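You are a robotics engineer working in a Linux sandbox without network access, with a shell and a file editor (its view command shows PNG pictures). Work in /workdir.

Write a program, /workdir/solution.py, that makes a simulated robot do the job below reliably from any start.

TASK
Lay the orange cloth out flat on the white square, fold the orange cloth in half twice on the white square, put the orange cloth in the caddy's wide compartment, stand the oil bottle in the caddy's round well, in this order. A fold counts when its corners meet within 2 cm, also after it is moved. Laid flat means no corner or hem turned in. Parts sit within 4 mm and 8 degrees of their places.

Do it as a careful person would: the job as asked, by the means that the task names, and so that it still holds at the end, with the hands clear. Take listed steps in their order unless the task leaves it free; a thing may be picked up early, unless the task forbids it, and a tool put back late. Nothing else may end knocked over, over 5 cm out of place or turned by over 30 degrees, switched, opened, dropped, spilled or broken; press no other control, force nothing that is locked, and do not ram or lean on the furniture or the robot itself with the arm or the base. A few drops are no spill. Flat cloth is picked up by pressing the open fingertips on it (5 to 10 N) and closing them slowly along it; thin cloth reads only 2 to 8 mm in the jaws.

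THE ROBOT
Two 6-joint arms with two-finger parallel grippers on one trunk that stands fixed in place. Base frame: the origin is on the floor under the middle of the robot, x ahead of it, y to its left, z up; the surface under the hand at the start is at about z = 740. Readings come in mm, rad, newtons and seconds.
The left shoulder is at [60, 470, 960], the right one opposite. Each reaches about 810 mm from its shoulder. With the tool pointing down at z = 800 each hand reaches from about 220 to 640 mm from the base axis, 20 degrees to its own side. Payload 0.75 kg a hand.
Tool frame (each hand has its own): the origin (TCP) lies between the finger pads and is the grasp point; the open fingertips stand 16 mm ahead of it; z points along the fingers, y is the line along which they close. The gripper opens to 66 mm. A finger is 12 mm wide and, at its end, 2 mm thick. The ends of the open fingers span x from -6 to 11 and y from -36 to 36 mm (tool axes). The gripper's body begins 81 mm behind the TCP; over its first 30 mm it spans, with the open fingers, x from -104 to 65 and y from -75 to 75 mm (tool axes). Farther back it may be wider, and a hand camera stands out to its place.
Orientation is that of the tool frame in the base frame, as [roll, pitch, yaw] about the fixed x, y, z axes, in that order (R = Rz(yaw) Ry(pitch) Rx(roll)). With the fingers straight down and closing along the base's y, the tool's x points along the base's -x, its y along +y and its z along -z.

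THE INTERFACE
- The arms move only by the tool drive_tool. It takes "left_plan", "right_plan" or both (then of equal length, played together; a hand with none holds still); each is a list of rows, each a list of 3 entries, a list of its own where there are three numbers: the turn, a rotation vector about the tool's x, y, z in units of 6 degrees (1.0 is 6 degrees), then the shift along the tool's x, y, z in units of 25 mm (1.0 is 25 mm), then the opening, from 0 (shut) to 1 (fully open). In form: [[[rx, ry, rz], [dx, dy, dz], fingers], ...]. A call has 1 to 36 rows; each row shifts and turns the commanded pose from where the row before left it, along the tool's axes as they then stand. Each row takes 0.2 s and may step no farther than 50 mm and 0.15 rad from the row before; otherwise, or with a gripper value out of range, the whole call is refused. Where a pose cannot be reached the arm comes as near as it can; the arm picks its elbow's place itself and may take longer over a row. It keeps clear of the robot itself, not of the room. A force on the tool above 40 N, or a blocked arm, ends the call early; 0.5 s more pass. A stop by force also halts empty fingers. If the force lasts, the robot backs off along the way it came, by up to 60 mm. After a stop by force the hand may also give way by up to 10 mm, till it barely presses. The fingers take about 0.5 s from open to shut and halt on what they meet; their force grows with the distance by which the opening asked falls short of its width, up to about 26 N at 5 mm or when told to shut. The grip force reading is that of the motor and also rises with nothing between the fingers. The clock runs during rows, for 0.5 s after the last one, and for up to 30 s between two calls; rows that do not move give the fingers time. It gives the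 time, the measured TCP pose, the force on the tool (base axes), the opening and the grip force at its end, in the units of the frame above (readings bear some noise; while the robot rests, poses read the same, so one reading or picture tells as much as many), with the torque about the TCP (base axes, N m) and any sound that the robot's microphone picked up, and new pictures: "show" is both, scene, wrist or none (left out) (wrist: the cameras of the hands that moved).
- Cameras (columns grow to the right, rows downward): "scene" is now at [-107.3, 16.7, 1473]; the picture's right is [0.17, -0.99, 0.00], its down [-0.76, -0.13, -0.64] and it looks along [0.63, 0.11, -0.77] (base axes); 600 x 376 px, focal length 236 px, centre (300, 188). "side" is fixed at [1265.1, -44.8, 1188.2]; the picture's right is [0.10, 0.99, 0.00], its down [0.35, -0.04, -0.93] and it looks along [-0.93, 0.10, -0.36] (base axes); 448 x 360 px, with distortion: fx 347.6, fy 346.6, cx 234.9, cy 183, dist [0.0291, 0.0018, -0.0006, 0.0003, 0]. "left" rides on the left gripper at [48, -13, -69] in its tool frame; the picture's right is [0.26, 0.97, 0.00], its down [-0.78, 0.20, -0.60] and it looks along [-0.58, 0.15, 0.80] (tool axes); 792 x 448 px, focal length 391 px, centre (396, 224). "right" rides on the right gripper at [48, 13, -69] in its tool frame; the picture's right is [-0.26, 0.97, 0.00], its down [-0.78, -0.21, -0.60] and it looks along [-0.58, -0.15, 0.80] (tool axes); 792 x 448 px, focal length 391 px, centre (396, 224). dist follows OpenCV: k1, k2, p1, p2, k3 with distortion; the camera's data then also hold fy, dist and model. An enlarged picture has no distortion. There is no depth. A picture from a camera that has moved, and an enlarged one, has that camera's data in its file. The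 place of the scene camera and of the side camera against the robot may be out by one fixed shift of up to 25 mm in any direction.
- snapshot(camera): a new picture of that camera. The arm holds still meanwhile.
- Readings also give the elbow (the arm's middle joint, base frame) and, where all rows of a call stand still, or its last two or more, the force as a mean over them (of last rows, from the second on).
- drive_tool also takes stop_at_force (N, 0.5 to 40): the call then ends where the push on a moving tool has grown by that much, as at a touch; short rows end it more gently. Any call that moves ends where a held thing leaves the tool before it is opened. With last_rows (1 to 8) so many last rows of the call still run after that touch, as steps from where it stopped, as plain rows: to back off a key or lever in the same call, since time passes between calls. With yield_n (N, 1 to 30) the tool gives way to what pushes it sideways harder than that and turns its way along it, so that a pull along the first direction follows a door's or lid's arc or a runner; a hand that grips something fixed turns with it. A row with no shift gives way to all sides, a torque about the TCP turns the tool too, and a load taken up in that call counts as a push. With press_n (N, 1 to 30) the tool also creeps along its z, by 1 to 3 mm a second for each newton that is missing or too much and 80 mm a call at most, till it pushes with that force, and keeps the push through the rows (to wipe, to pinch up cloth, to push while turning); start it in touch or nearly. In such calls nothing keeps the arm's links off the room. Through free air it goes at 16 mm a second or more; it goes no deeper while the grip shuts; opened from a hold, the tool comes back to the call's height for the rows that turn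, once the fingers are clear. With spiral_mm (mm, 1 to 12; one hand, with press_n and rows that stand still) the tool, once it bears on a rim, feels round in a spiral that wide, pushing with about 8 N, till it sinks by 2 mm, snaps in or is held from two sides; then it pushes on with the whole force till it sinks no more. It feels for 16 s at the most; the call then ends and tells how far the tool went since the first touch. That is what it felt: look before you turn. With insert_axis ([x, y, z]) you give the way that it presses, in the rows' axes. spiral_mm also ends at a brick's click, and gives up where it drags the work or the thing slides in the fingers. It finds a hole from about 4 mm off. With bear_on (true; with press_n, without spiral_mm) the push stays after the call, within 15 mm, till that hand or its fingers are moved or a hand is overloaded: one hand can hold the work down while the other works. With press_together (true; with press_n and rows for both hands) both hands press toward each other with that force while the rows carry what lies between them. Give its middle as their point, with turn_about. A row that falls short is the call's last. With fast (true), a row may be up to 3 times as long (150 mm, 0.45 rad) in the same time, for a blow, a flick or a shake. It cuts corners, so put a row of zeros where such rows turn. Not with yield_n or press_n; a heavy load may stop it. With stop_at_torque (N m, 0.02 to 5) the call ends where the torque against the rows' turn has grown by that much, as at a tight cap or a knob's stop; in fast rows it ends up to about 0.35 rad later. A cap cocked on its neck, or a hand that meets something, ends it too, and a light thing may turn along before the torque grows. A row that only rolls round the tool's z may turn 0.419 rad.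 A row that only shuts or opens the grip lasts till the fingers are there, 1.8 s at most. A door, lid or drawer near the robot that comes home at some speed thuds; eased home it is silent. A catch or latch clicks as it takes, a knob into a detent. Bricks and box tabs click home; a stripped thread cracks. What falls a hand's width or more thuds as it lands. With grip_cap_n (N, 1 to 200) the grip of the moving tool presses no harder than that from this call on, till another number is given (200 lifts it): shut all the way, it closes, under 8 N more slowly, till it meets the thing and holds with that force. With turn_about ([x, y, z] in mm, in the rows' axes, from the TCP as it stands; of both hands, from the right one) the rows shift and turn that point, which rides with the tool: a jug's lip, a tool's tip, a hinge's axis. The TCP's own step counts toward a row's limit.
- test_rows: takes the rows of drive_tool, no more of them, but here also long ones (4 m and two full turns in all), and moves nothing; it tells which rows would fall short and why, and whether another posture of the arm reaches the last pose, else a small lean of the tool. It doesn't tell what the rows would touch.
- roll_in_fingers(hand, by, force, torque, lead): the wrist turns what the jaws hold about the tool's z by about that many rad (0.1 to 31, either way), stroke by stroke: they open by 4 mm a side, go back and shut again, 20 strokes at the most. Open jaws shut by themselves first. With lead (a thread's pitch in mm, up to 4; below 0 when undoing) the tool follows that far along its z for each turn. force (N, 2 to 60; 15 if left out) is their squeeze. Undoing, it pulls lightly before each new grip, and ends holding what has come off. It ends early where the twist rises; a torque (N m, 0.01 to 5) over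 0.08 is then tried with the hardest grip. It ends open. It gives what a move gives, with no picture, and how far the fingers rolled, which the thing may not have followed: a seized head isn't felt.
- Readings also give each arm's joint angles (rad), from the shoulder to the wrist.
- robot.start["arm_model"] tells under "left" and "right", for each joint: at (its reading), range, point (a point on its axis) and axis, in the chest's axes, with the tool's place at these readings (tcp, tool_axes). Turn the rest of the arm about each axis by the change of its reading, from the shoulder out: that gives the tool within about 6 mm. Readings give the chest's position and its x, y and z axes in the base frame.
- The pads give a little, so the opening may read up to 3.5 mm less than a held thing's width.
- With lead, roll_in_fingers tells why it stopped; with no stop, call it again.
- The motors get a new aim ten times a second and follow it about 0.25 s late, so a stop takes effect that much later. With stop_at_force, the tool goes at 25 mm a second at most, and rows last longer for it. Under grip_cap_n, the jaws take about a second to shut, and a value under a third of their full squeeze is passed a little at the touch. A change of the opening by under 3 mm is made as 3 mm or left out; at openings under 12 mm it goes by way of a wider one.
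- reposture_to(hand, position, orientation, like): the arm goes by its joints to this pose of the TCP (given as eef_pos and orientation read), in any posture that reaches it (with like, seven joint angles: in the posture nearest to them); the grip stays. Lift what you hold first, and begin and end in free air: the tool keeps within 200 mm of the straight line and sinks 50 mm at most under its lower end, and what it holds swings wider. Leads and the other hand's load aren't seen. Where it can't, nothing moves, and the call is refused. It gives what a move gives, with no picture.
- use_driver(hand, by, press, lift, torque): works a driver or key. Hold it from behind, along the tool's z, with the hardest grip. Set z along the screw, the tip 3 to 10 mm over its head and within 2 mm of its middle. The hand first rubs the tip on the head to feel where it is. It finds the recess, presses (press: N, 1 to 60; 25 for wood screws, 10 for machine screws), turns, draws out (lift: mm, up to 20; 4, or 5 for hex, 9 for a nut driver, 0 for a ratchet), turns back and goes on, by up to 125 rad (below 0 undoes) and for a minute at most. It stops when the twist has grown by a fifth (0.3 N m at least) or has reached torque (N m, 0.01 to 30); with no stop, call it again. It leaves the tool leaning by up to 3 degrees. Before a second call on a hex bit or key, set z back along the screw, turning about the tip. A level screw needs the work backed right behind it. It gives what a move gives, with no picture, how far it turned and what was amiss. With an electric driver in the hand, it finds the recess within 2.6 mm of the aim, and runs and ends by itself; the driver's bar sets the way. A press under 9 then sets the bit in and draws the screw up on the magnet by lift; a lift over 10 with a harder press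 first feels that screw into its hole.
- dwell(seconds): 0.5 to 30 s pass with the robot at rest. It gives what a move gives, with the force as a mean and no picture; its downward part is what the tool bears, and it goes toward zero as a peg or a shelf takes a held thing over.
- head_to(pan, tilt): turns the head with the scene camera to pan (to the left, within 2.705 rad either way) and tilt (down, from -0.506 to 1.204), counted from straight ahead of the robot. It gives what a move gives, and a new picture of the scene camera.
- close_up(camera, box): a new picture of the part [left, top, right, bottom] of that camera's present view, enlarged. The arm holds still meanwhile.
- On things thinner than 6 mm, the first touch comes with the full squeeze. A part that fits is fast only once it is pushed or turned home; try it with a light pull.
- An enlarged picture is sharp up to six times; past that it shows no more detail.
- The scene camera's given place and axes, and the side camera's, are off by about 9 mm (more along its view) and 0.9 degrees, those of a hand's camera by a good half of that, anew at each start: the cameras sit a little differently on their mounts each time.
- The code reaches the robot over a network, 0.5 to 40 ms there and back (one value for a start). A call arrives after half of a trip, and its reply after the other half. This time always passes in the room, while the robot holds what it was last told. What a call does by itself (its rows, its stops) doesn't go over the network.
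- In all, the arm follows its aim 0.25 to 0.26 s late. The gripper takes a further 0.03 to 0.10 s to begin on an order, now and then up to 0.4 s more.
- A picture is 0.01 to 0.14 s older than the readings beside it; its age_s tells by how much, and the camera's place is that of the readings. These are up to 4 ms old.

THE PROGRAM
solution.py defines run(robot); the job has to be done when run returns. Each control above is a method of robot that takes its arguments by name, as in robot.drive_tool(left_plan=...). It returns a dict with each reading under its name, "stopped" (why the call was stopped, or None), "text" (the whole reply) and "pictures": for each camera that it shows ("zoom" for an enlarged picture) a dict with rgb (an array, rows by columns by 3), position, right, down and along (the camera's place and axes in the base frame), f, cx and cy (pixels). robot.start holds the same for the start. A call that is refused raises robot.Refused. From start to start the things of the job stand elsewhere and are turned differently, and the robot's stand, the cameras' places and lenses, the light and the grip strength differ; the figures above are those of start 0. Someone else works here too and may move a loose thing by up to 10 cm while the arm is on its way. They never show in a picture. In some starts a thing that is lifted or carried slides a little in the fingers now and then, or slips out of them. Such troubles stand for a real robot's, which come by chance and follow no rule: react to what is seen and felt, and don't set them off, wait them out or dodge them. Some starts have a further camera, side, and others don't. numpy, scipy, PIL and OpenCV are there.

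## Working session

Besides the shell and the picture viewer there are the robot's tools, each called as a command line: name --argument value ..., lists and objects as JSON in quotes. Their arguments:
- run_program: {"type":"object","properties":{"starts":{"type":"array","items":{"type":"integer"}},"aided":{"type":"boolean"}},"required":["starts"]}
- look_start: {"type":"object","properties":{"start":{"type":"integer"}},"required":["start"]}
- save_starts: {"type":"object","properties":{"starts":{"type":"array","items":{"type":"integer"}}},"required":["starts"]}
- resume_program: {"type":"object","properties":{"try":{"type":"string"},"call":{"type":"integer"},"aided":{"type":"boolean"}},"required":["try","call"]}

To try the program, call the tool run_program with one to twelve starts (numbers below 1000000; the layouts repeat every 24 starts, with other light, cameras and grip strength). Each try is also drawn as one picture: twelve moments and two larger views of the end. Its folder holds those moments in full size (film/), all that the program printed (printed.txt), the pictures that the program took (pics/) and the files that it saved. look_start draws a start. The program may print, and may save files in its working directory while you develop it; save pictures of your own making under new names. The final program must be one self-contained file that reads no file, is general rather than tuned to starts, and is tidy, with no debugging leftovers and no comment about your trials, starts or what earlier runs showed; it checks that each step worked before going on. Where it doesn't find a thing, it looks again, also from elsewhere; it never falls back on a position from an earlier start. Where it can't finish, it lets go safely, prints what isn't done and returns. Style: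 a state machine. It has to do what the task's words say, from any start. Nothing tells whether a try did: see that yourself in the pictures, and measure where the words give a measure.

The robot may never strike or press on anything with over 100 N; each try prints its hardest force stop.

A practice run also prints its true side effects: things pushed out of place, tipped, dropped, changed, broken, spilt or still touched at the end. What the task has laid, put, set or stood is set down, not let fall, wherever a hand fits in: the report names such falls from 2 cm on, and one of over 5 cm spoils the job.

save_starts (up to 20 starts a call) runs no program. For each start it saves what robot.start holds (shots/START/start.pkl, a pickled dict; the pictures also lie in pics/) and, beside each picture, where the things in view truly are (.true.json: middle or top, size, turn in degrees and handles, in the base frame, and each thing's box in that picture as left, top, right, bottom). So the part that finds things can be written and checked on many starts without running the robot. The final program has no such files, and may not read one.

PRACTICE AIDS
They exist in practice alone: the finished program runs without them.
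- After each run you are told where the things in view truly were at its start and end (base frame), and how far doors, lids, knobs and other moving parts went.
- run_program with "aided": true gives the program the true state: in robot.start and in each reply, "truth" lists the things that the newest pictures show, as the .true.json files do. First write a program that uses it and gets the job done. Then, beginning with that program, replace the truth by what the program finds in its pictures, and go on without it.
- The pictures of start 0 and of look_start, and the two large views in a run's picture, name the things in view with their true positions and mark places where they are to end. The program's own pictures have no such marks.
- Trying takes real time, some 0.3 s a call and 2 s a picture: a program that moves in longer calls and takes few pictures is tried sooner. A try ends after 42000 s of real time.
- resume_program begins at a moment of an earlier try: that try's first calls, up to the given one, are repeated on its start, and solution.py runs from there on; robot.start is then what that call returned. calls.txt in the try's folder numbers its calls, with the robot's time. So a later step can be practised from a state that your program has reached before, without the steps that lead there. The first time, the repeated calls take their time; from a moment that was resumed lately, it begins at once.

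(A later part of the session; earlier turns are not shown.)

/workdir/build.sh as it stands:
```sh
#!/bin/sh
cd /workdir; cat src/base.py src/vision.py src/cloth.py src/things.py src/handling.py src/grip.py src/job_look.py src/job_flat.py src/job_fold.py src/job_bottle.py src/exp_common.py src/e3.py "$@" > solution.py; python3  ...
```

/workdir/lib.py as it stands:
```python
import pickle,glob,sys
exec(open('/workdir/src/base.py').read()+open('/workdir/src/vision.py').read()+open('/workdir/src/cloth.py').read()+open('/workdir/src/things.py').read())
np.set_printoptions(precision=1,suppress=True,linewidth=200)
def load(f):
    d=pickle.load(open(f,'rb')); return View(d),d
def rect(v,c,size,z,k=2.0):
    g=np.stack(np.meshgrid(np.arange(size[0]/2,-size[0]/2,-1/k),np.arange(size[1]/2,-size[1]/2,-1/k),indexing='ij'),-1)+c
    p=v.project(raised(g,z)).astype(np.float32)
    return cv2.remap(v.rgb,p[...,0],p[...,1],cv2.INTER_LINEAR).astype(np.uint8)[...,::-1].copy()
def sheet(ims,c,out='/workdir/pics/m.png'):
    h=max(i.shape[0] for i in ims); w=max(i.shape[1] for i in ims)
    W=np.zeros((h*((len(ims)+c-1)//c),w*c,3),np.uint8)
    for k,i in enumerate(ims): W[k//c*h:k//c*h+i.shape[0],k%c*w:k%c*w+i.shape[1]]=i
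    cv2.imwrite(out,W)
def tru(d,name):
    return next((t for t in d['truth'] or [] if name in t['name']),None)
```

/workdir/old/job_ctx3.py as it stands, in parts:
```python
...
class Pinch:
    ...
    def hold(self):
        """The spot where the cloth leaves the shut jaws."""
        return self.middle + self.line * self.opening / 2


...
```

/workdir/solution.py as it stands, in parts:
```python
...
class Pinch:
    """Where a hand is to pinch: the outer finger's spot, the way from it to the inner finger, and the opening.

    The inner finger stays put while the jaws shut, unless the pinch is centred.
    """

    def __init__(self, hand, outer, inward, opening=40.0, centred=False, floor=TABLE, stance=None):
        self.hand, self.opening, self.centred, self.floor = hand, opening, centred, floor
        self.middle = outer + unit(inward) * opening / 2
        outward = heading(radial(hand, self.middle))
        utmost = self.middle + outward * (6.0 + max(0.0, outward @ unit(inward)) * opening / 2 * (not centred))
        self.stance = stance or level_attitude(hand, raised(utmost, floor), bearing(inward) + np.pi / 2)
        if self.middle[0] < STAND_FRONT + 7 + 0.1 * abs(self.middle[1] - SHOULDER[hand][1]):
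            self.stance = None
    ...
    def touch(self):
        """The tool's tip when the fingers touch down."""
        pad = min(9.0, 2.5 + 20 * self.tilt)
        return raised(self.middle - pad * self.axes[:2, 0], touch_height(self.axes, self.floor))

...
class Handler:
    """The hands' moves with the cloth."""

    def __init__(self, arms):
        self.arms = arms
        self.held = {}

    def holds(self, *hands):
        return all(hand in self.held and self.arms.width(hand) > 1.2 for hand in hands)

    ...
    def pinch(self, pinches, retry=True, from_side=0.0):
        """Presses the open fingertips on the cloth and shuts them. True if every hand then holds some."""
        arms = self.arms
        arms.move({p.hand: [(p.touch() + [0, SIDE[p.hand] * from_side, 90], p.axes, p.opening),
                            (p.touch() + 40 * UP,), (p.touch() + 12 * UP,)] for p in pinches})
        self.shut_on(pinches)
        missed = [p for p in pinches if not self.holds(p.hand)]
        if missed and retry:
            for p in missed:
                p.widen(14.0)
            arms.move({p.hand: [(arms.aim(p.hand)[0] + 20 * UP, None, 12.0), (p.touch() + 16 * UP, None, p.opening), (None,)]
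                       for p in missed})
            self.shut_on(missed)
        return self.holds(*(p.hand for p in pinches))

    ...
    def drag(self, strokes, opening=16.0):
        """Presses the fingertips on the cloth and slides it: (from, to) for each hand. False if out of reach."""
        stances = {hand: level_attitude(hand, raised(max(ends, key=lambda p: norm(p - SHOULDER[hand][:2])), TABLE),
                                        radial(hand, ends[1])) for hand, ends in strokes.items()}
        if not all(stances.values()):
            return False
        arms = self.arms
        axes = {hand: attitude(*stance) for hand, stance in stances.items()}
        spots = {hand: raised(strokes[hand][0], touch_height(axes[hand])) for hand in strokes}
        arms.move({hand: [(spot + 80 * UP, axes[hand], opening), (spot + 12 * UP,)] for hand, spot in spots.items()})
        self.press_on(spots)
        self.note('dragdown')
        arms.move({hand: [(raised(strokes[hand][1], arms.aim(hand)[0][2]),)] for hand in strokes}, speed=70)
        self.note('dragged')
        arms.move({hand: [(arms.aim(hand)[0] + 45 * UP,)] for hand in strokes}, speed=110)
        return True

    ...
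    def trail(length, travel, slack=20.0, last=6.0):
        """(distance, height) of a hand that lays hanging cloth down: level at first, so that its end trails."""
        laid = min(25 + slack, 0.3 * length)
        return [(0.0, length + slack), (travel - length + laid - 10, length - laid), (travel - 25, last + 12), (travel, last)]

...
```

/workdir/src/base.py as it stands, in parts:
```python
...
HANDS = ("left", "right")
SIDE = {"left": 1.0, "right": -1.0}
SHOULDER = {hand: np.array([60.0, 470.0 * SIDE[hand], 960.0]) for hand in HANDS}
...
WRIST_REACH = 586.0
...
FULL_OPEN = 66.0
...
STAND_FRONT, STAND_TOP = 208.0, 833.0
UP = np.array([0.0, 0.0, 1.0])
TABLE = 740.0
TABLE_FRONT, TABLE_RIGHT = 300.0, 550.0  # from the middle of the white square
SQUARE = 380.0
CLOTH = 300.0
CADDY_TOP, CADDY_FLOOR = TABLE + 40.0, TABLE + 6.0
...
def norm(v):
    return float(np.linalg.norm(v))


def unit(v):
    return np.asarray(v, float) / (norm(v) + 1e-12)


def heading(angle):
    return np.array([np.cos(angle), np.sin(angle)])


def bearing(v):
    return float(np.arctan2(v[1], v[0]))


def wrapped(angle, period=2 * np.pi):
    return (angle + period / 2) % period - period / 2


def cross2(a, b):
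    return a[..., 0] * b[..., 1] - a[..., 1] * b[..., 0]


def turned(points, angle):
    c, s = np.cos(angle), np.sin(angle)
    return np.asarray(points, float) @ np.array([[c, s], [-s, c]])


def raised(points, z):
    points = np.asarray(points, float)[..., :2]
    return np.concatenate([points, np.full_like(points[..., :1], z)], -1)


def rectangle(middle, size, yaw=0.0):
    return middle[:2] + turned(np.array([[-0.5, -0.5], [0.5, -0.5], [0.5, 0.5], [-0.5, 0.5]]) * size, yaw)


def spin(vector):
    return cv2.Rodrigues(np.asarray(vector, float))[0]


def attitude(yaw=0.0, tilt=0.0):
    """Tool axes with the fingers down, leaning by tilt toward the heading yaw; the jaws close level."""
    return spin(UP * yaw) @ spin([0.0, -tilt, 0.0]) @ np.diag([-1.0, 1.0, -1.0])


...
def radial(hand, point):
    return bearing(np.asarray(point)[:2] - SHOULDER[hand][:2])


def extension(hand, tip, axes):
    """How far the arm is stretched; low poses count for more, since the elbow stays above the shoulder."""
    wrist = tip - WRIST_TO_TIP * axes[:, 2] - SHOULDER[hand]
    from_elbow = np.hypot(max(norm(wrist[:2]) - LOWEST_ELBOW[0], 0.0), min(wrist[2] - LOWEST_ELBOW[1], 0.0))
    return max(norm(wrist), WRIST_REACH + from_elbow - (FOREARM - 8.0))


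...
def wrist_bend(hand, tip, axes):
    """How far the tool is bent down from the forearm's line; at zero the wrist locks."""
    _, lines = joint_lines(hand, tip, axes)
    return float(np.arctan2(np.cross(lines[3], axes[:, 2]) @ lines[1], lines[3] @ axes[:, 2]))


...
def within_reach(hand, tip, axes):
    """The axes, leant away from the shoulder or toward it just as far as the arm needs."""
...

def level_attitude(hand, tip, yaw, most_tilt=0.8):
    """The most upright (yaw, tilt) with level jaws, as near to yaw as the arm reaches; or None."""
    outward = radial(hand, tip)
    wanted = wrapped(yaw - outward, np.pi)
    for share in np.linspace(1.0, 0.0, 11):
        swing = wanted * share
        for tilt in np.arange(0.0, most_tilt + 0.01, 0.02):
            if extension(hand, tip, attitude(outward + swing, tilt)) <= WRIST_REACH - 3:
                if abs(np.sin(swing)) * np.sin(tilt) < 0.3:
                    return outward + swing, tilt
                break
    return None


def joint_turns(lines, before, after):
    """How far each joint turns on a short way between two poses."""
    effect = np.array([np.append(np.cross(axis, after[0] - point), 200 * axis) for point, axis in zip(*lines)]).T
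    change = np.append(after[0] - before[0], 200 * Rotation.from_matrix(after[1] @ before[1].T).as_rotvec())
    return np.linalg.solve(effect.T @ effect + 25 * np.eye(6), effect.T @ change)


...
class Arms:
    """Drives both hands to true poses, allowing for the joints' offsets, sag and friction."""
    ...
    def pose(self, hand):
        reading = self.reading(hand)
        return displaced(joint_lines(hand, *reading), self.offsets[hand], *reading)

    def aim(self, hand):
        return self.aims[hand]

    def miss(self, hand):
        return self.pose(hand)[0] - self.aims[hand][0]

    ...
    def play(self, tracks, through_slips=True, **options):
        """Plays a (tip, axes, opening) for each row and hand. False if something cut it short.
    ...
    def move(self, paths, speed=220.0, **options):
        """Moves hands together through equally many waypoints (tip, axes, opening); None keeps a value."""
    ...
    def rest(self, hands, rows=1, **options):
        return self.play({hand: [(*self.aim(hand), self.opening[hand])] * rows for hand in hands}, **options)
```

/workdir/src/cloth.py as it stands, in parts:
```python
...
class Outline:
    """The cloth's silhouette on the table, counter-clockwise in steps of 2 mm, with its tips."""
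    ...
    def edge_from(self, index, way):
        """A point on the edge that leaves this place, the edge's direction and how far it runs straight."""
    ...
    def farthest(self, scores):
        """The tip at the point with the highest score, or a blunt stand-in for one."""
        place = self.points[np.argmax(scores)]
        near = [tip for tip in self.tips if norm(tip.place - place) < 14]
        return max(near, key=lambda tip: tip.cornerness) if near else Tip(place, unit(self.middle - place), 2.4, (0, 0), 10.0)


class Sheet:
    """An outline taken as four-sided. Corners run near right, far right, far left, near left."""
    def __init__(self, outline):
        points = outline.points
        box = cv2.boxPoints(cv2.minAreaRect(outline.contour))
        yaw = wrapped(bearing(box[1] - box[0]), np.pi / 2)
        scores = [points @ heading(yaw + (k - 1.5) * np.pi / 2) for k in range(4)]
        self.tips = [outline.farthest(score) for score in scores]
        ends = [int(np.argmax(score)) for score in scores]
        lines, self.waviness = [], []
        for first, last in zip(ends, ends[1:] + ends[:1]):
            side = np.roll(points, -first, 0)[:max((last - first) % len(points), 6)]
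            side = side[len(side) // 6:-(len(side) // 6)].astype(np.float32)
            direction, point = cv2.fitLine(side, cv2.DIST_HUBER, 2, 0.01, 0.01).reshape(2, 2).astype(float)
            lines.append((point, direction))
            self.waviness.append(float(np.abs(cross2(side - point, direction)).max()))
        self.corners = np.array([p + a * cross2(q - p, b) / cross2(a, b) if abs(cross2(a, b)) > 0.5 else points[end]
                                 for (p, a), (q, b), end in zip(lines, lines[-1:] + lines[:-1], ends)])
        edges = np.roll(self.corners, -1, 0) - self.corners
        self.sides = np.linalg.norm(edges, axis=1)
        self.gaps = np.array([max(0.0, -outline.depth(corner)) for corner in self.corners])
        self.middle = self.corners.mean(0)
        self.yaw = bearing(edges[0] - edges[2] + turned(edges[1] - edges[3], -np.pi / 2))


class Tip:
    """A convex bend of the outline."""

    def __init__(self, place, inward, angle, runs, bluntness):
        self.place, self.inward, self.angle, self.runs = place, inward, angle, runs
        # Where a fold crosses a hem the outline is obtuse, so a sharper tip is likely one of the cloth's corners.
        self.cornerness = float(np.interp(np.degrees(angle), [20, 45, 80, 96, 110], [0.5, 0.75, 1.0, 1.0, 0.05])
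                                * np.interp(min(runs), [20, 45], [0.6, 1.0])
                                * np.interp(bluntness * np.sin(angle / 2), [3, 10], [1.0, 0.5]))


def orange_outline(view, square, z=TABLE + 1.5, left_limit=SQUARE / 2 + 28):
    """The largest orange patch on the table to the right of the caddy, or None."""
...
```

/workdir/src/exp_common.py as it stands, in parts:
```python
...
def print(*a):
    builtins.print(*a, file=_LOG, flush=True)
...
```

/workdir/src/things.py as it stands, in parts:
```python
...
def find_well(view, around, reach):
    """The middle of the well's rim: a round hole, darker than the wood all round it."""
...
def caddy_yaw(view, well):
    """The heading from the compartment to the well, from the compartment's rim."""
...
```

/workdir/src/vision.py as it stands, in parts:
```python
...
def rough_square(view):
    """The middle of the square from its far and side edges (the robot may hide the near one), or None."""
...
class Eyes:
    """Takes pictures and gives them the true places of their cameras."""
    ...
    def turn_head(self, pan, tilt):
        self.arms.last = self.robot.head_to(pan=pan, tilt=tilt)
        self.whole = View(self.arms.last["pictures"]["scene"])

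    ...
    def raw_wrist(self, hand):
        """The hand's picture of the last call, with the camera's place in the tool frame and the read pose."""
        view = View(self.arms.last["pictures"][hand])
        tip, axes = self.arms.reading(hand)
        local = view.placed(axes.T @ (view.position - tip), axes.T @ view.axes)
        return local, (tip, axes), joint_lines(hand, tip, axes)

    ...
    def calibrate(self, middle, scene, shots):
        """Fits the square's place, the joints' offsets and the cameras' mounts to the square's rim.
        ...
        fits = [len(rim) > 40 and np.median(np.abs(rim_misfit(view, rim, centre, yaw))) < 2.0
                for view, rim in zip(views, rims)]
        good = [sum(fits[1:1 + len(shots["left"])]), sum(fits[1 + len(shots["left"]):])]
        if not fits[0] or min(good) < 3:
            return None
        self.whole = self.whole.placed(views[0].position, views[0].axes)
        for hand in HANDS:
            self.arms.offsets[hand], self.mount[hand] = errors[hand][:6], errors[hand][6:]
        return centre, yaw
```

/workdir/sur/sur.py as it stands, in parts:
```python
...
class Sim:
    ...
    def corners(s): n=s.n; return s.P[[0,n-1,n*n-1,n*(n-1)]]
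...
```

```bash
cd /workdir; mkdir -p old/v2; cp src/*.py old/v2/
python3 - <<'P'
import re
s=open('src/base.py').read()
old=s[s.index('def level_attitude'):s.index('def joint_turns')]
new='''def lean_from(partner, place, yaw):
    """The tilt that keeps a hand's body clear of the other hand."""
    if partner is None:
        return 0.0
    toward = partner[:2] - place[:2]
    return float(heading(yaw) @ unit(toward) * np.interp(norm(toward), [220.0, 310.0], [0.45, 0.0]))


def level_attitude(hand, tip, yaw, partner=None):
    """The most upright (yaw, tilt) with level jaws, as near to yaw as the arm reaches; or None."""
    outward = radial(hand, tip)
    wanted = wrapped(yaw - outward, np.pi)
    for share in np.linspace(1.0, 0.0, 11):
        swing = wanted * share
        for tilt in np.arange(max(0.0, lean_from(partner, tip, outward + swing)), 0.81, 0.02):
            if extension(hand, tip, attitude(outward + swing, tilt)) <= WRIST_REACH - 3:
                if abs(np.sin(swing)) * np.sin(tilt) < 0.3:
                    return outward + swing, tilt
                break
    return None


'''
open('src/base.py','w').write(s.replace(old,new))
P
cat > src/handling.py <<'E'


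# ---------------------------------------------------------------- handling cloth

CREEP = 0.06 * UP  # a row that doesn't move at all would wait for the fingers


class Pinch:
    """Where a hand is to pinch: the outer finger's spot, the way from it to the inner finger, and the opening.

    The inner finger stays put while the jaws shut, unless the pinch is centred. Partner is the other hand's place,
    and thickness is what the jaws read at least when they have a good hold.
    """

    def __init__(self, hand, outer, inward, opening, centred=False, partner=None, stance=None, thickness=1.45):
        self.hand, self.opening, self.centred, self.thickness = hand, opening, centred, thickness
        self.middle = outer + unit(inward) * opening / 2
        outward = heading(radial(hand, self.middle))
        utmost = self.middle + outward * (6.0 + max(0.0, outward @ unit(inward)) * opening / 2 * (not centred))
        self.stance = stance or level_attitude(hand, raised(utmost, TABLE), bearing(inward) + np.pi / 2, partner)
        if self.middle[0] < STAND_FRONT + 7 + 0.1 * abs(self.middle[1] - SHOULDER[hand][1]):
            self.stance = None
        if self.stance:
            self.yaw, self.tilt = self.stance
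            self.axes = attitude(self.yaw, self.tilt)
            self.sign = np.sign(self.axes[:2, 1] @ inward)
            self.line = self.sign * self.axes[:2, 1]
            self.askew = abs(float(cross2(self.line, unit(inward))))

    @classmethod
    def at_tip(cls, hand, tip, partner=None, opening=30.0):
        """A small bite of a tip, along its middle line; a larger one would crease it for good."""
        return cls(hand, tip.place - 2.0 * tip.inward, tip.inward, opening, partner=partner)

    @classmethod
    def along_hem(cls, hand, place, along, inside, inset, opening, centred=False):
        """A pleat across a hem, with both fingers on the cloth even where the jaws can't be set parallel to it."""
        across = turned(unit(along), np.pi / 2)
        across *= np.sign(across @ inside)
        pinch = cls(hand, place - opening / 2 * unit(along) + inset * across, along, opening, centred)
        if pinch.stance:
            pinch.middle = pinch.middle + across * max(0.0, pinch.askew * opening / 2 - 2.0)
        return pinch

    def touch(self):
        """The tool's tip when the fingers touch down."""
        pad = min(9.0, 2.5 + 20 * self.tilt)
        return raised(self.middle - pad * self.axes[:2, 0], touch_height(self.axes))

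    def widen(self, more):
        self.opening += more
        if not self.centred:
            self.middle = self.middle + self.line * (more / 2 + 3.0)


def touch_height(axes):
    return TABLE + 0.5 + 9.0 * norm(axes[:2, 2])


class Handler:
    """The hands' moves with the cloth."""

    def __init__(self, arms):
        self.arms = arms
        self.held = {}

    def holds(self, *hands):
        return all(hand in self.held and 0.7 < self.arms.width(hand) < 14 for hand in hands)

    def hover(self, spots):
        """Steers the tips till they stand right above their spots. Gives the aims that this took."""
        aims = dict(spots)
        for _ in range(3):
            self.arms.move({hand: [(aim + 7 * UP,)] for hand, aim in aims.items()}, speed=60)
            off = {hand: raised(self.arms.pose(hand)[0] - spot, 0.0) for hand, spot in spots.items()}
            if max(map(norm, off.values())) < 0.9:
                break
            aims = {hand: aims[hand] - 0.8 * np.clip(off[hand], -6, 6) for hand in spots}
        return aims

    def press_on(self, spots, depth=4.5):
        """From just above, presses each tip on its spot with about 10 N; the arm would let it slide outward."""
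        arms = self.arms
        push = {hand: raised(-0.7 * heading(radial(hand, spot)), -1.0) for hand, spot in spots.items()}
        arms.move({hand: [(spot + UP,), (spot + depth * push[hand],)] for hand, spot in spots.items()}, speed=60)
        short = {hand: np.clip(depth - arms.miss(hand)[2], -4, 4) for hand in spots}
        if max(map(abs, short.values())) > 2.0:
            arms.move({hand: [(arms.aim(hand)[0] + short[hand] * push[hand],)] for hand in spots})

    def shut_on(self, pinches):
        spots = {p.hand: p.touch() for p in pinches}
        self.press_on(self.hover(spots) if pinches[0].centred else spots)
        tracks = {}
        for p in pinches:
            tip, axes = self.arms.aim(p.hand)
            slide = 0.0 if p.centred else p.sign / 2
            tracks[p.hand] = [(tip + slide * (p.opening - width) * axes[:, 1] - CREEP * row, axes, width)
                              for row, width in enumerate((*np.linspace(p.opening, 13.0, 6)[1:], 0.0, 0.0), 1)]
            self.held[p.hand] = p
        self.arms.play(tracks)

    def pinch(self, pinches, from_side=0.0):
        """Presses the open fingertips on the cloth and shuts them. True if every hand then holds some."""
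        arms = self.arms
        if not arms.move({p.hand: [(p.touch() + [0, SIDE[p.hand] * from_side, 80], p.axes, p.opening),
                                   (p.touch() + 40 * UP,), (p.touch() + 12 * UP,)] for p in pinches}):
            return False
        self.shut_on(pinches)
        missed = [p for p in pinches if arms.width(p.hand) < p.thickness]
        if missed:
            for p in missed:
                p.widen(10.0)
            arms.move({p.hand: [(arms.aim(p.hand)[0] + 4 * UP, None, 20.0), (arms.aim(p.hand)[0] + 5 * UP, None, p.opening),
                                (arms.aim(p.hand)[0] + 24 * UP,), (p.touch() + 16 * UP,)] for p in missed})
            self.shut_on(missed)
        return self.holds(*(p.hand for p in pinches))

    def let_go(self, hands, sweep=(0.0, 0.0), floor=TABLE):
        """Opens the jaws close above the floor and lifts them; a sweep lays over the flap that stood in them."""
        arms, paths = self.arms, {}
        high = [hand for hand in hands if self.holds(hand) and arms.aim(hand)[0][2] > floor + 25]
        if high:
            arms.move({hand: [(raised(arms.aim(hand)[0], floor + 18),)] for hand in high}, speed=120)
        for hand in hands:
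            tip = arms.aim(hand)[0]
            away = tip + raised(sweep, 0.0)
            paths[hand] = [(tip + CREEP, None, 16.0), (tip + 2 * CREEP, None, 16.0 if any(sweep) else 36.0),
                           (tip + 3 * CREEP,), (away + 4 * CREEP,), (away + 45 * UP,)]
            self.held.pop(hand, None)
        arms.move(paths, speed=110)

    def drag(self, strokes):
        """Presses the fingertips on the cloth and slides it: (from, to) for each hand. False if out of reach."""
        stances = {hand: level_attitude(hand, raised(max(ends, key=lambda p: norm(p - SHOULDER[hand][:2])), TABLE),
                                        radial(hand, ends[1]), strokes[OTHER[hand]][1]) for hand, ends in strokes.items()}
        if not all(stances.values()):
            return False
        arms = self.arms
        axes = {hand: attitude(*stance) for hand, stance in stances.items()}
        spots = {hand: raised(strokes[hand][0], touch_height(axes[hand])) for hand in strokes}
        if not arms.move({hand: [(spot + 70 * UP, axes[hand], 16.0), (spot + 12 * UP,)] for hand, spot in spots.items()}):
            return False
        self.press_on(spots)
        arms.move({hand: [(arms.aim(hand)[0] + raised(end - start, 0.0),)] for hand, (start, end) in strokes.items()}, speed=70)
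        arms.move({hand: [(arms.aim(hand)[0] + 45 * UP,)] for hand in strokes}, speed=110)
        return True

    @staticmethod
    def trail(length, travel, slack=20.0, last=6.0):
        """(distance, height) of a hand that lays hanging cloth down: level at first, so that its end trails."""
        laid = min(25 + slack, 0.3 * length)
        return [(0.0, length + slack), (travel - length + laid - 10, length - laid), (travel - 25, last + 12), (travel, last)]

    def lay_kite(self, start, end):
        """Hangs the cloth from the right hand and draws it out on the table. True if the hand still holds it."""
        arms = self.arms
        tip, axes = arms.aim("right")
        arms.move({"right": [(raised(tip[:2] + 25 * self.held["right"].line, TABLE + 90),)]})
        if self.holds("right"):
            upright = attitude(np.clip(wrapped(bearing(axes[:2, 1]) - np.pi / 2), -0.4, 1.2))
            arms.move({"right": [(raised((tip[:2] + start) / 2, TABLE + 380), upright), (raised(start, TABLE + 445), upright)]})
            self.put_down({"right": [(raised(start + gone * unit(end - start), TABLE + height), upright)
                                     for gone, height in self.trail(392.0, norm(end - start), 32.0, 14.0)]})
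        return self.holds("right")

    def put_down(self, paths):
        self.arms.move(paths, speed=200)

    def lay(self, start, end, length, span, ease=16.0, keep_tilts=False):
        """Both hands lift the cloth till it hangs by this length, stretch it across the way and lay it from start to end.

        True if both hands still hold it.
        """
        arms = self.arms
        tips = {hand: arms.pose(hand)[0][:2] for hand in HANDS}
        middle, line = (tips["left"] + tips["right"]) / 2, tips["left"] - tips["right"]
        turn = wrapped(np.pi / 2 - bearing(line))
        yaws = {hand: radial(hand, tips[hand]) + wrapped(bearing(arms.aim(hand)[1][:2, 1]) - np.pi / 2 - radial(hand, tips[hand]))
                for hand in HANDS}

        def waypoint(hand, place, height, share, width):
            half = SIDE[hand] * width / 2 * heading(bearing(line) + share * turn)
            tip = raised(place + half, TABLE + height)
            yaw = np.clip(yaws[hand] + share * turn, radial(hand, tip) - 2.6, radial(hand, tip) + 2.6)
            return tip, attitude(yaw, self.held[hand].tilt if keep_tilts else lean_from(place - half, tip, yaw))

        arms.move({hand: [(raised(tips[hand] - SIDE[hand] * ease / 2 * unit(line), TABLE + 45),)] for hand in HANDS})
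        if not self.holds(*HANDS):
            return False
        lift, down = {}, {}
        for hand in HANDS:
            lift[hand] = [waypoint(hand, middle + share * (start - middle), np.interp(share, [0.0, 0.8], [90.0, length + 35]),
                                   share, norm(line) - ease) for share in np.linspace(0, 1, 6)]
            lift[hand].append(waypoint(hand, start, length + 35, 1.0, span))
            down[hand] = [waypoint(hand, start + gone * unit(end - start), height, 1.0, span)
                          for gone, height in self.trail(length, norm(end - start))]
            tip, axes = down[hand][-1]
            yaw = bearing(axes[:2, 1]) - np.pi / 2
            if extension(hand, tip, axes) > WRIST_REACH and not keep_tilts:
                stance = level_attitude(hand, raised(tip, TABLE), yaw)
                if stance:
                    axes = attitude(*stance) @ spin(np.pi * UP * (abs(wrapped(stance[0] - yaw)) > np.pi / 2))
            down[hand][-2:] = [(tip + 9 * norm(axes[:2, 2]) * UP, axes) for tip, _ in down[hand][-2:]]
        arms.move(lift)
        self.put_down(down)
        return self.holds(*HANDS)
E
sed -i 's/^SIDE = {"left": 1.0, "right": -1.0}$/SIDE = {"left": 1.0, "right": -1.0}\nOTHER = {"left": "right", "right": "left"}/' src/base.py
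python3 - <<'P'
from lib import *
# reach in the air for the start of a toward lay
for z in (1030,1065,1080):
  for y in (105,135,165):
    best=None
    for x in np.arange(640,800,5.):
        tip=np.array([x,y,z]); ax=within_reach('left',tip,attitude(-0.8,0.2))
        if extension('left',tip,ax)<=WRIST_REACH and wrist_bend('left',tip,ax)>=0.28: best=(x,np.arccos(-ax[2,2]).round(2))
    print(z,y,best)
P
cat sur/mock.py | head -120
```

```text
1030 105 (np.float64(740.0), np.float64(1.24))
1030 135 (np.float64(755.0), np.float64(1.24))
1030 165 (np.float64(770.0), np.float64(1.25))
1065 105 (np.float64(735.0), np.float64(1.28))
1065 135 (np.float64(750.0), np.float64(1.28))
1065 165 (np.float64(765.0), np.float64(1.29))
1080 105 (np.float64(735.0), np.float64(1.31))
1080 135 (np.float64(750.0), np.float64(1.32))
1080 165 (np.float64(765.0), np.float64(1.33))
# local mock of the robot interface (my own stand-in physics), for smoke tests only
import sys, os; sys.path.insert(0,'/workdir/sur')
from rec import *
Z=np.array([0,0,740.])
class Refused(Exception): pass
class Mock:
    Refused=Refused
    def __init__(m,seed,S=None,flat=False):
        rng=m.rng=np.random.default_rng(seed); m.S=np.array(S or [(450,60),(500,10),(500,110),(400,10),(600,10),(500,-90),(550,60)][seed%7],float)
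        s=m.s=Sim(tc=.01,n=14,young=3e3,visc=1.5,mu=.8,mut=.8)
        if not flat: heap(s,rng)
        to=m.S if flat else np.array([m.S[0]-40,m.S[1]-370]); s.d.qpos.reshape(-1,3)[:,:2]+=(to-s.P[:,:2].mean(0))/1000; mujoco.mj_forward(s.m,s.d)
        m.t=0; m.idle=0; m.cmd={h:(np.array([300+rng.uniform(0,30),SIDE[h]*200,1050.]),attitude()) for h in HANDS}; m.w={h:66. for h in HANDS}; m.held={h:False for h in HANDS}; m.open={h:[] for h in HANDS}
        m.pan,m.tilt=0,.85; m.start=m.reply({'scene':m.scene()}); m.calls=0
    def scene(m,box=(0,0,600,376)):
        t=m.tilt; l,tp,r,b=box; k=min(600/(r-l),376/(b-tp)); W,H=int((r-l)*k),int((b-tp)*k)
        return m.render(np.array([-107,0,1473.]),np.array([0,-1,0.]),np.array([-np.sin(t),0,-np.cos(t)]),np.array([np.cos(t),0,-np.sin(t)]),236*k,(300-l)*k,(188-tp)*k,W,H)
    def wrist(m,h):
        p,R=m.cmd[h]; g=SIDE[h]; B=np.array([[.26*g,.97,0],[-.78,.2*g,-.6],[-.58,.15*g,.8]]); u,_,v=np.linalg.svd(B); B=u@v@R.T
        return m.render(p+R@[48,-13*g,-69],*B,391,396,224,792,448)
    def render(m,pos,right,down,along,f,cx,cy,W,H):
        B=np.array([right,down,along]); im=np.full((H,W,3),120,np.uint8)
        def poly(P,c,n=1):
            P=np.concatenate([np.linspace(a,b,n,endpoint=False) for a,b in zip(P,np.roll(P,-1,0))]) if n>1 else P
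            Q=(P-pos)@B.T; Q=Q[Q[:,2]>15]
            if len(Q)>2: cv2.fillConvexPoly(im,cv2.convexHull(((Q[:,:2]/Q[:,2:]*f+[cx-.5,cy-.5])*8).astype(np.int32)),c,cv2.LINE_AA,3)
        poly(raised(rectangle(m.S+[30,60],(760,1300)),740),(160,135,110),30); poly(raised(rectangle(m.S,380),740),(195,195,195),30)
        P=m.s.P+Z; T=P[m.s.tri]; n=np.cross(T[:,1]-T[:,0],T[:,2]-T[:,0]); n=np.abs(n[:,2])/np.linalg.norm(n,axis=1)
        for k in np.argsort(-np.linalg.norm(T.mean(1)-pos,axis=1)): poly(T[k],(np.array([175,115,50])*(.75+.25*n[k])).tolist())
        poly(raised(rectangle(np.array([50,0.]),(244,1200)),833),(60,60,70),30)
        return dict(rgb=im,position=pos,right=right,down=down,along=along,f=f,cx=cx,cy=cy)
    def reply(m,pics=None,text=''):
        r=dict(time_s=m.t,stopped=None,text=text,pictures=pics or {})
        for h in HANDS:
            p,R=m.cmd[h]; p=p+max(0,740.5+9*norm(R[:2,2])-(p+16*R[:,2])[2])*UP
            r.update({h+'_eef_pos':p.tolist(),h+'_orientation':Rotation.from_matrix(R).as_euler('xyz').tolist(),h+'_contact_force':[0,0,0],h+'_grip_width':max(m.w[h],2.*m.held[h]),h+'_grip_force':0,h+'_joint angles':[0]*7})
        r['truth']=[dict(name='orange cloth',own_corners=(m.s.corners()+Z).round().tolist(),lies_open=round(outline(m.s).area/9e4,2) if pics else 0,top_z=round(m.s.P[:,2].max()+740)),dict(name='white square',top=[*m.S,740])]
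        return r
    def tip(m,h): p,R=m.cmd[h]; t=p+16*R[:,2]-Z; t[2]=max(t[2],1); return t
    def step(m,T):
        m.t+=T; g={h[0]:(m.tip(h)+m.off[h],) for h in HANDS if m.held[h]}; m.idle=0 if g else m.idle+T
        if m.idle<1: m.s.go(T,**g)
    off={}
    def drive_tool(m,left_plan=None,right_plan=None,show=None,fast=False,**o):
        plans={h:p for h,p in (('left',left_plan),('right',right_plan)) if p is not None}; n={len(p) for p in plans.values()}; text=''; m.calls+=1
        assert len(n)==1 and 1<=min(n)<=36
        for k in range(min(n)):
            for h,p in plans.items():
                r,d,f=p[k]; r=np.radians(6)*np.array(r); d=25*np.array(d); assert 0<=f<=1 and norm(r)<=.15*(1+2*fast) and norm(d)<=50*(1+2*fast)
                P,R=m.cmd[h]; P,R=P+R@d,R@spin(r); tip=P+16*R[:,2]
                if extension(h,tip,R)>596: text='out of reach'; print('MOCK out of reach',h,tip.round()); break
                if abs(wrist_bend(h,tip,R))<.12: print('MOCK singular',h,tip.round())
                m.cmd[h]=(P,R); w=f*66
                if w>12: m.open[h]=(m.open[h]+[(m.tip(h),w)] if w<m.w[h] else [(m.tip(h),w)])[-5:]
                if w<8 and m.w[h]>=8:
                    c,ww=m.open[h][0] if m.open[h] else (m.tip(h),20); q=(m.s.P-raised(c,m.tip(h)[2]))@R; cost=np.maximum(np.abs(q[:,0])/13,np.abs(q[:,1])/(ww/2+5))+(q[:,2]>14)*9+(q[:,2]<-60)*9
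                    idx=np.flatnonzero(cost<max(1,min(cost.min()+.01,1.4)))
                    if len(idx):
                        m.s.grab(h[0],idx); m.held[h]=True; m.off[h]=2*UP; E=m.s.e0+'lr'.index(h[0])*m.s.n**2+idx; m.s.m.eq_data[E,3:6]*=.5
                if w>=8 and m.held[h]: m.s.drop(h[0]); m.held[h]=False
                m.w[h]=w
            if text: break
            m.step(.2)
        m.step(.5)
        return m.reply({h:m.wrist(h) for h in plans} if show=='wrist' else None,text)
    def reposture_to(m,**k): return m.reply()
    def dwell(m,seconds): m.step(seconds); return m.reply()
    def head_to(m,pan,tilt): m.tilt=tilt; return m.reply({'scene':m.scene()})
    def snapshot(m,camera): return m.reply({camera:m.scene() if camera=='scene' else m.wrist(camera)})
    def close_up(m,camera,box): return m.reply({'zoom':m.scene(box)})
if __name__=='__main__':
    import importlib.util
    seed=int(sys.argv[1]); d=f'/workdir/sur/out{seed}'; os.system(f'rm -rf {d}; mkdir -p {d}'); os.chdir(d)
    spec=importlib.util.spec_from_file_location('sol','/workdir/solution.py'); sol=importlib.util.module_from_spec(spec); spec.loader.exec_module(sol)
    m=Mock(seed,flat='flat' in sys.argv); m.flat='flat' in sys.argv
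    def cal(J): J.park(); J.eyes.turn_head(0,.85); J.square=m.S.copy(); return True
    sol.joint_lag=lambda *a:np.zeros(6)
    def sc(J): J.well=m.S+[101.5,330]; return J.eyes.scene(raised(rectangle(m.S+[20,420],(520,560)),780))
    sol.Job.see_caddy=sc; sol.Job.calibrate=cal; sol.run(m); print('done',seed,m.t,m.calls)
```

```bash
cd /workdir; python3 - <<'P'
s=open('src/handling.py').read()
s=s.replace('''        tip, axes = arms.aim("right")
        arms.move({"right": [(raised(tip[:2] + 25 * self.held["right"].line, TABLE + 90),)]})
        if self.holds("right"):
            upright = attitude(np.clip(wrapped(bearing(axes[:2, 1]) - np.pi / 2), -0.4, 1.2))
''','''        tip, upright = arms.aim("right")[0], attitude(bearing(end - start) + np.pi / 2)
        arms.move({"right": [(raised(tip[:2] + 25 * self.held["right"].line, TABLE + 90),)]})
        if self.holds("right"):
''')
open('src/handling.py','w').write(s)
s=open('src/cloth.py').read()
s=s.replace('''        self.middle = self.corners.mean(0)
''','''        self.middle = self.corners.mean(0)
        self.fill = outline.area / max(cv2.contourArea(self.corners.astype(np.float32)), 1.0)
''')
open('src/cloth.py','w').write(s)
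P
cat > src/job_look.py <<'E'


# ---------------------------------------------------------------- the job

class Job:
    """A state machine: each state is a method that acts, checks the outcome and gives the next state, or None."""

    STEPS = ("lay the cloth flat on the square", "fold it in half twice", "put it in the caddy", "stand the bottle in the well")
    HEAD_POSES = ((0.0, 0.85), (-0.25, 0.95), (0.25, 0.75))

    def __init__(self, robot):
        self.robot = robot
        self.arms = Arms(robot)
        self.eyes = Eyes(robot, self.arms)
        self.handler = Handler(self.arms)
        self.done = [False] * len(self.STEPS)
        self.spent = collections.Counter()
        self.random = np.random.default_rng(0)
        self.square, self.view, self.cloth = None, None, None
        self.well, self.caddy_yaw, self.grip = None, 0.0, None
        self.just_held, self.tail, self.corner_index = [], None, 0

    def spend(self, what, most):
        self.spent[what] += 1
        return self.spent[what] <= most

    # ------------------------------------------------------------ moving about and looking

    def park(self, hands=HANDS, wide=True):
        """Lifts the hands and takes them to the sides, out of the scene camera's way."""
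        paths = {}
        for hand in hands:
            tip, axes = self.arms.aim(hand)
            place = np.array([340.0, 470.0 * SIDE[hand], 1010.0])
            if not wide:
                place = np.array([np.clip(tip[0], 330.0, 520.0), self.square[1] + 250.0 * SIDE[hand], 900.0])
                place[1] = SIDE[hand] * max(SIDE[hand] * place[1], 230.0)
            if norm(tip - place) > 30:
                paths[hand] = [(raised(tip, max(tip[2], 840.0)), axes), (place, attitude(-0.3 * SIDE[hand]), 36.0)]
        if paths:
            self.arms.move(paths, speed=240)

    def step_aside(self):
        """Takes the left hand out of the view of the caddy and the bottle."""
        tip, axes = self.arms.aim("left")
        place = np.array([290.0, 610.0, 1030.0])
        if norm(tip - place) > 30:
            self.arms.move({"left": [(raised(tip, max(tip[2], 930.0)), axes), (place, attitude(0.5))]}, speed=240)

    def find_square(self):
        """Finds the white square, and from the hands' pictures of it how the arms and cameras truly sit."""
        self.park()
        self.eyes.turn_head(*self.HEAD_POSES[self.spent["square"]])
        middle = rough_square(self.eyes.scene(raised(rectangle(np.array([520.0, 20.0]), (680, 800)), TABLE)))
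        if middle is not None:
            scene = self.eyes.scene(raised(rectangle(middle, SQUARE + 130), TABLE))
            self.square = self.eyes.calibrate(middle, scene, self.shots_around(middle))
        if self.square is not None:
            return self.take_tip
        return self.find_square if self.spend("square", len(self.HEAD_POSES) - 1) else None

    def shots_around(self, middle):
        shots = {hand: [] for hand in HANDS}
        for around, distance, height in ((1.6, 370, 260), (2.4, 270, 330), (1.4, 250, 280), (1.8, 220, 180)):
            paths = {}
            for hand in HANDS:
                tip = raised(middle + distance * heading(SIDE[hand] * around), TABLE + height + 20 * self.spent["square"])
                tip[0] = np.clip(tip[0], 290.0, 560.0)
                toward = middle - tip[:2]
                paths[hand] = [(tip, attitude(bearing(toward), np.arctan2(norm(toward), height) - 0.42), FULL_OPEN)]
            self.arms.move(paths, speed=240)
            self.arms.rest(HANDS, show="wrist")
            for hand in HANDS:
                shots[hand].append(self.eyes.raw_wrist(hand))
        return shots

    def see_cloth(self):
        zone = rectangle(self.square + [0, -170], (680, 820))
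        outline = orange_outline(self.eyes.scene(raised(zone, TABLE)), self.square)
        if outline is not None:
            low, high = outline.points.min(0), outline.points.max(0)
            zone = rectangle((low + high) / 2, np.maximum(high - low + 70, (200, 460)))
            self.view = self.eyes.scene(raised(zone, TABLE))
            outline = orange_outline(self.view, self.square) or outline
        self.cloth = outline
        return outline

    def look_elsewhere(self, state):
        return state if self.spend('look', 1) else None

    def see_caddy(self):
        """Finds the well and the caddy's heading; a well that is hidden keeps its last place."""
        view = self.eyes.scene(raised(rectangle(self.square + [20, 420], (520, 560)), CADDY_TOP))
        well = find_well(view, self.square + [100, 330], 140)
        if well is not None:
            self.well, self.caddy_yaw = well, caddy_yaw(view, well)
        return view

    def on_table(self, pinch):
        offset = pinch.middle - self.square
        return bool(pinch.stance) and offset[0] > 14 - TABLE_FRONT and offset[1] > 14 - TABLE_RIGHT
E
sed -i 's/        return centre, yaw$/        return centre/; s/Gives the square.s middle and yaw, or None/Gives the square'"'"'s middle, or None/' src/vision.py; tail -5 src/vision.py
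cat > src/job_flat.py <<'E'

    # ------------------------------------------------------------ states that lay the cloth flat

    def survey(self):
        """Looks at the free cloth and picks the next step from how open it lies."""
        self.done = [False] * len(self.STEPS)
        self.park(wide=False)
        cloth = self.see_cloth()
        if cloth is None:
            return self.look_elsewhere(self.survey)
        if self.lies_flat(slack=1.0) and self.lies_on_square() and self.spent["tug"]:
            self.done[0] = True
            return self.fold_once
        if self.lies_flat(slack=1.6) and self.spend("tug", 2):
            return self.tug
        if cloth.area > 0.58 * CLOTH ** 2 and self.spent["hem"] < (5 if cloth.area > 0.85 * CLOTH ** 2 else 2):
            return self.take_hem
        return self.take_tip

    def lies_flat(self, slack):
        """Whether the outline is a full square. Handling leaves creases, so each new laying earns some slack."""
        sheet, slack = Sheet(self.cloth), slack + 0.2 * max(self.spent["lay"] - 2, 0)
        return (self.cloth.area > (1.01 - 0.035 * slack) * CLOTH ** 2 and sheet.fill > 1 - 0.015 * slack
                and sheet.gaps.max() < 10 + 10 * slack and max(sheet.waviness) < 9 * slack)

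    def lies_on_square(self):
        return np.abs(self.cloth.points - self.square).max() < SQUARE / 2 + 1 and abs(Sheet(self.cloth).yaw) < 0.2

    def flat_place(self):
        """Where the open cloth is best laid: on the square, as near to the hands' common reach as that allows."""
        return self.square + np.clip([470.0, 0.0] - self.square, [-22, -18], [22, 18])

    def tug(self):
        """Two fingertips near the leading corners slide the open cloth to its place and pull it straight."""
        sheet, place = Sheet(self.cloth), self.flat_place()
        if sheet.middle[0] < self.square[0] + 5:
            place[0] = np.clip(sheet.middle[0] + 15, place[0], self.square[0] + 22)
        ahead = 1.0 if place[0] > sheet.middle[0] else -1.0
        strokes = {}
        for hand, index in zip(HANDS, (2, 1) if ahead > 0 else (3, 0)):
            inset = np.array([ahead * 32.0, SIDE[hand] * 18.0])
            goal = place + np.array([ahead * np.mean(sheet.sides[::2]), SIDE[hand] * (max(sheet.sides[2 - int(ahead)], CLOTH) + 4)]) / 2
            strokes[hand] = (sheet.corners[index] - turned(inset, sheet.yaw), goal - inset)
        return self.survey if self.handler.drag(strokes) else self.take_hem

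    def take_tip(self):
        """The right hand takes the likeliest corner and draws the cloth out by it."""
        self.park()
        cloth = self.see_cloth()
        if cloth is None:
            return self.look_elsewhere(self.take_tip)
        tips = [(tip.cornerness * self.random.uniform(0.7, 1.0) + norm(tip.place - cloth.middle) / 400, tip) for tip in cloth.tips]
        if self.tail is not None:
            tips.append((2.5, cloth.farthest(-np.linalg.norm(cloth.points - self.tail, axis=1))))
        elif cloth.area < 0.3 * CLOTH ** 2 and self.spend("heap", 1):
            tips.append((2.5, cloth.farthest(cloth.points @ heading(1.8))))
        tips += [(0.0, Tip(point, unit(cloth.middle - point))) for point in cloth.points[::20]]
        choices = []
        for value, tip in tips:
            pinch = Pinch.at_tip("right", tip, opening=30.0 + 8.0 * min(self.spent["miss"], 2))
            if self.on_table(pinch):
                again = any(norm(tip.place - spot) < 50 for spot in self.just_held)
                choices.append((value - 0.5 * pinch.tilt - pinch.askew - 1.2 * again, pinch))
        self.tail, self.just_held, self.spent["hem"] = None, [], 0
        if not choices:
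            return None
        pinch = max(choices, key=lambda choice: choice[0])[1]
        start = np.array([max(335.0, self.square[0] - 225), min(self.square[1] + 160, 175.0)])
        if self.handler.pinch([pinch]) and self.handler.lay_kite(start, start + 540 * heading(-1.36)):
            self.spent["miss"] = 0
            return self.take_tail
        self.spent["miss"] += 1
        return self.drop_anchor(None)

    def drop_anchor(self, better_tip):
        self.tail, self.just_held = better_tip, [self.arms.pose("right")[0][:2]]
        self.handler.let_go(list(self.handler.held) or ["right"])
        return self.take_tip

    def take_tail(self):
        """The left hand takes the hem near the far end; stretched between the hands, the cloth hangs as a triangle."""
        cloth = self.see_cloth()
        if cloth is None:
            return self.drop_anchor(None)
        anchor = self.arms.pose("right")[0][:2]
        reaches = np.linalg.norm(cloth.points - anchor, axis=1)
        index = int(np.argmax(reaches))
        tail, choices = cloth.points[index], []
        for way in (1, -1):
            steps = int(np.clip(cloth.edge_from(index, way)[2] - 26, 56, 84) / Outline.STEP)
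            before, spot, after = cloth.points[(index + way * steps + np.array([-9, 0, 9])) % len(reaches)]
            pinch = Pinch.along_hem("left", spot, way * (after - before), turned(way * (after - before), way * np.pi / 2) * 1.0,
                                    9.0, 36.0)
            spread = abs(cross2(unit(spot - tail), unit(anchor - tail)))
            if self.on_table(pinch) and spread > 0.4:
                choices.append((min(spread, 0.75) + steps / 100 - 0.2 * pinch.tilt, pinch))
        if not choices or reaches.max() < 365 - 15 * min(self.spent["short"], 3):
            self.spent["short"] += 1
            return self.drop_anchor(tail)
        if not self.handler.pinch([max(choices, key=lambda choice: choice[0])[1]]):
            self.handler.let_go(["left"])
            self.park(["left"])
            return self.take_tail if self.spend("tail", 3) else self.drop_anchor(tail)
        span = norm(self.arms.pose("left")[0][:2] - anchor) + 5
        start = np.array([max(275.0, self.square[0] - 275), min(self.square[1] + 140, 175.0) - span / 2])
        if not self.handler.lay(start, start + [335, 0], 240.0, span):
            self.handler.let_go(HANDS)
            return self.survey
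        self.handler.let_go(["left"])
        return self.take_apex

    def take_apex(self):
        """The triangle's apex is a neighbour of the held corner; by these two the cloth hangs open."""
        self.park(["left"], wide=False)
        cloth = self.see_cloth()
        if cloth is None or not self.handler.holds("right"):
            return self.drop_anchor(None)
        anchor = self.arms.pose("right")[0][:2]
        apex = cloth.farthest(cloth.points @ heading(np.pi + 0.25))
        pinch = Pinch.at_tip("left", apex, anchor)
        if not (self.on_table(pinch) and 240 < norm(apex.place - anchor) < 330):
            return self.drop_anchor(apex.place)
        if not self.handler.pinch([pinch]):
            self.handler.let_go(["left"])
            return self.take_apex if self.spend("apex", 3) else self.drop_anchor(apex.place)
        return self.lay_open

    def take_hem(self):
        """Both hands take two neighbouring corners of the roughly spread cloth, the far ones if they will do."""
        sheet, choices = Sheet(self.cloth), []
        for pair in ((0, 1), (1, 2), (2, 3), (3, 0)):
            left, right = sorted((sheet.tips[k] for k in pair), key=lambda tip: -tip.place[1])
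            line = left.place - right.place
            pinches = [Pinch.at_tip("left", left, right.place), Pinch.at_tip("right", right, left.place)]
            clean = left.cornerness + right.cornerness
            if (all(map(self.on_table, pinches)) and 235 < norm(line) < 335 and unit(line)[1] > 0.3
                    and (clean > 1.2 or self.cloth.area > 0.78 * CLOTH ** 2)):
                again = sum(norm(tip.place - spot) < 60 for tip in (left, right) for spot in self.just_held)
                value = 0.5 * clean - 0.4 * again - sum(0.3 * p.tilt + p.askew for p in pinches) + unit(line)[1]
                choices.append((value - sum(sheet.gaps[k] for k in pair) / 100 + self.random.uniform(0, 0.15), pinches))
        if not choices:
            return self.take_tip
        self.spent["hem"] += 1
        if not self.handler.pinch(max(choices, key=lambda choice: choice[0])[1]):
            self.handler.let_go(HANDS)
            return self.survey
        return self.lay_open

    def lay_open(self):
        """Hung by two corners, the cloth falls open; it is laid toward the robot so that the free hem trails."""
        span = norm(self.arms.pose("left")[0] - self.arms.pose("right")[0])
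        y = self.flat_place()[1]
        end = np.array([np.clip(self.square[0] - 125, 287.0, 335.0), y])
        self.handler.lay(np.array([end[0] + 375, y]), end, 288.0, span + np.clip(276 - span, 3, 16))
        self.just_held = [self.arms.pose(hand)[0][:2] for hand in HANDS]
        self.handler.let_go(HANDS)
        self.spent["lay"] += 1
        self.spent["tug"] = 0
        return self.survey
E
python3 - <<'P'
s=open('/workdir/src/job_flat.py').read()
s=s.replace('''            pinch = Pinch.along_hem("left", spot, way * (after - before), turned(way * (after - before), way * np.pi / 2) * 1.0,
                                    9.0, 36.0)
''','''            pinch = Pinch.along_hem("left", spot, way * (after - before), turned(after - before, np.pi / 2), 9.0, 36.0)
''')
open('/workdir/src/job_flat.py','w').write(s)
s=open('/workdir/src/cloth.py').read()
s=s.replace('Tip(place, unit(self.middle - place), 2.4, (0, 0), 10.0)','Tip(place, unit(self.middle - place))')
s=s.replace('def __init__(self, place, inward, angle, runs, bluntness):','def __init__(self, place, inward, angle=2.4, runs=(0, 0), bluntness=10.0):')
open('/workdir/src/cloth.py','w').write(s)
P
```

```text
            return None
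        self.whole = self.whole.placed(views[0].position, views[0].axes)
        for hand in HANDS:
            self.arms.offsets[hand], self.mount[hand] = errors[hand][:6], errors[hand][6:]
        return centre
```

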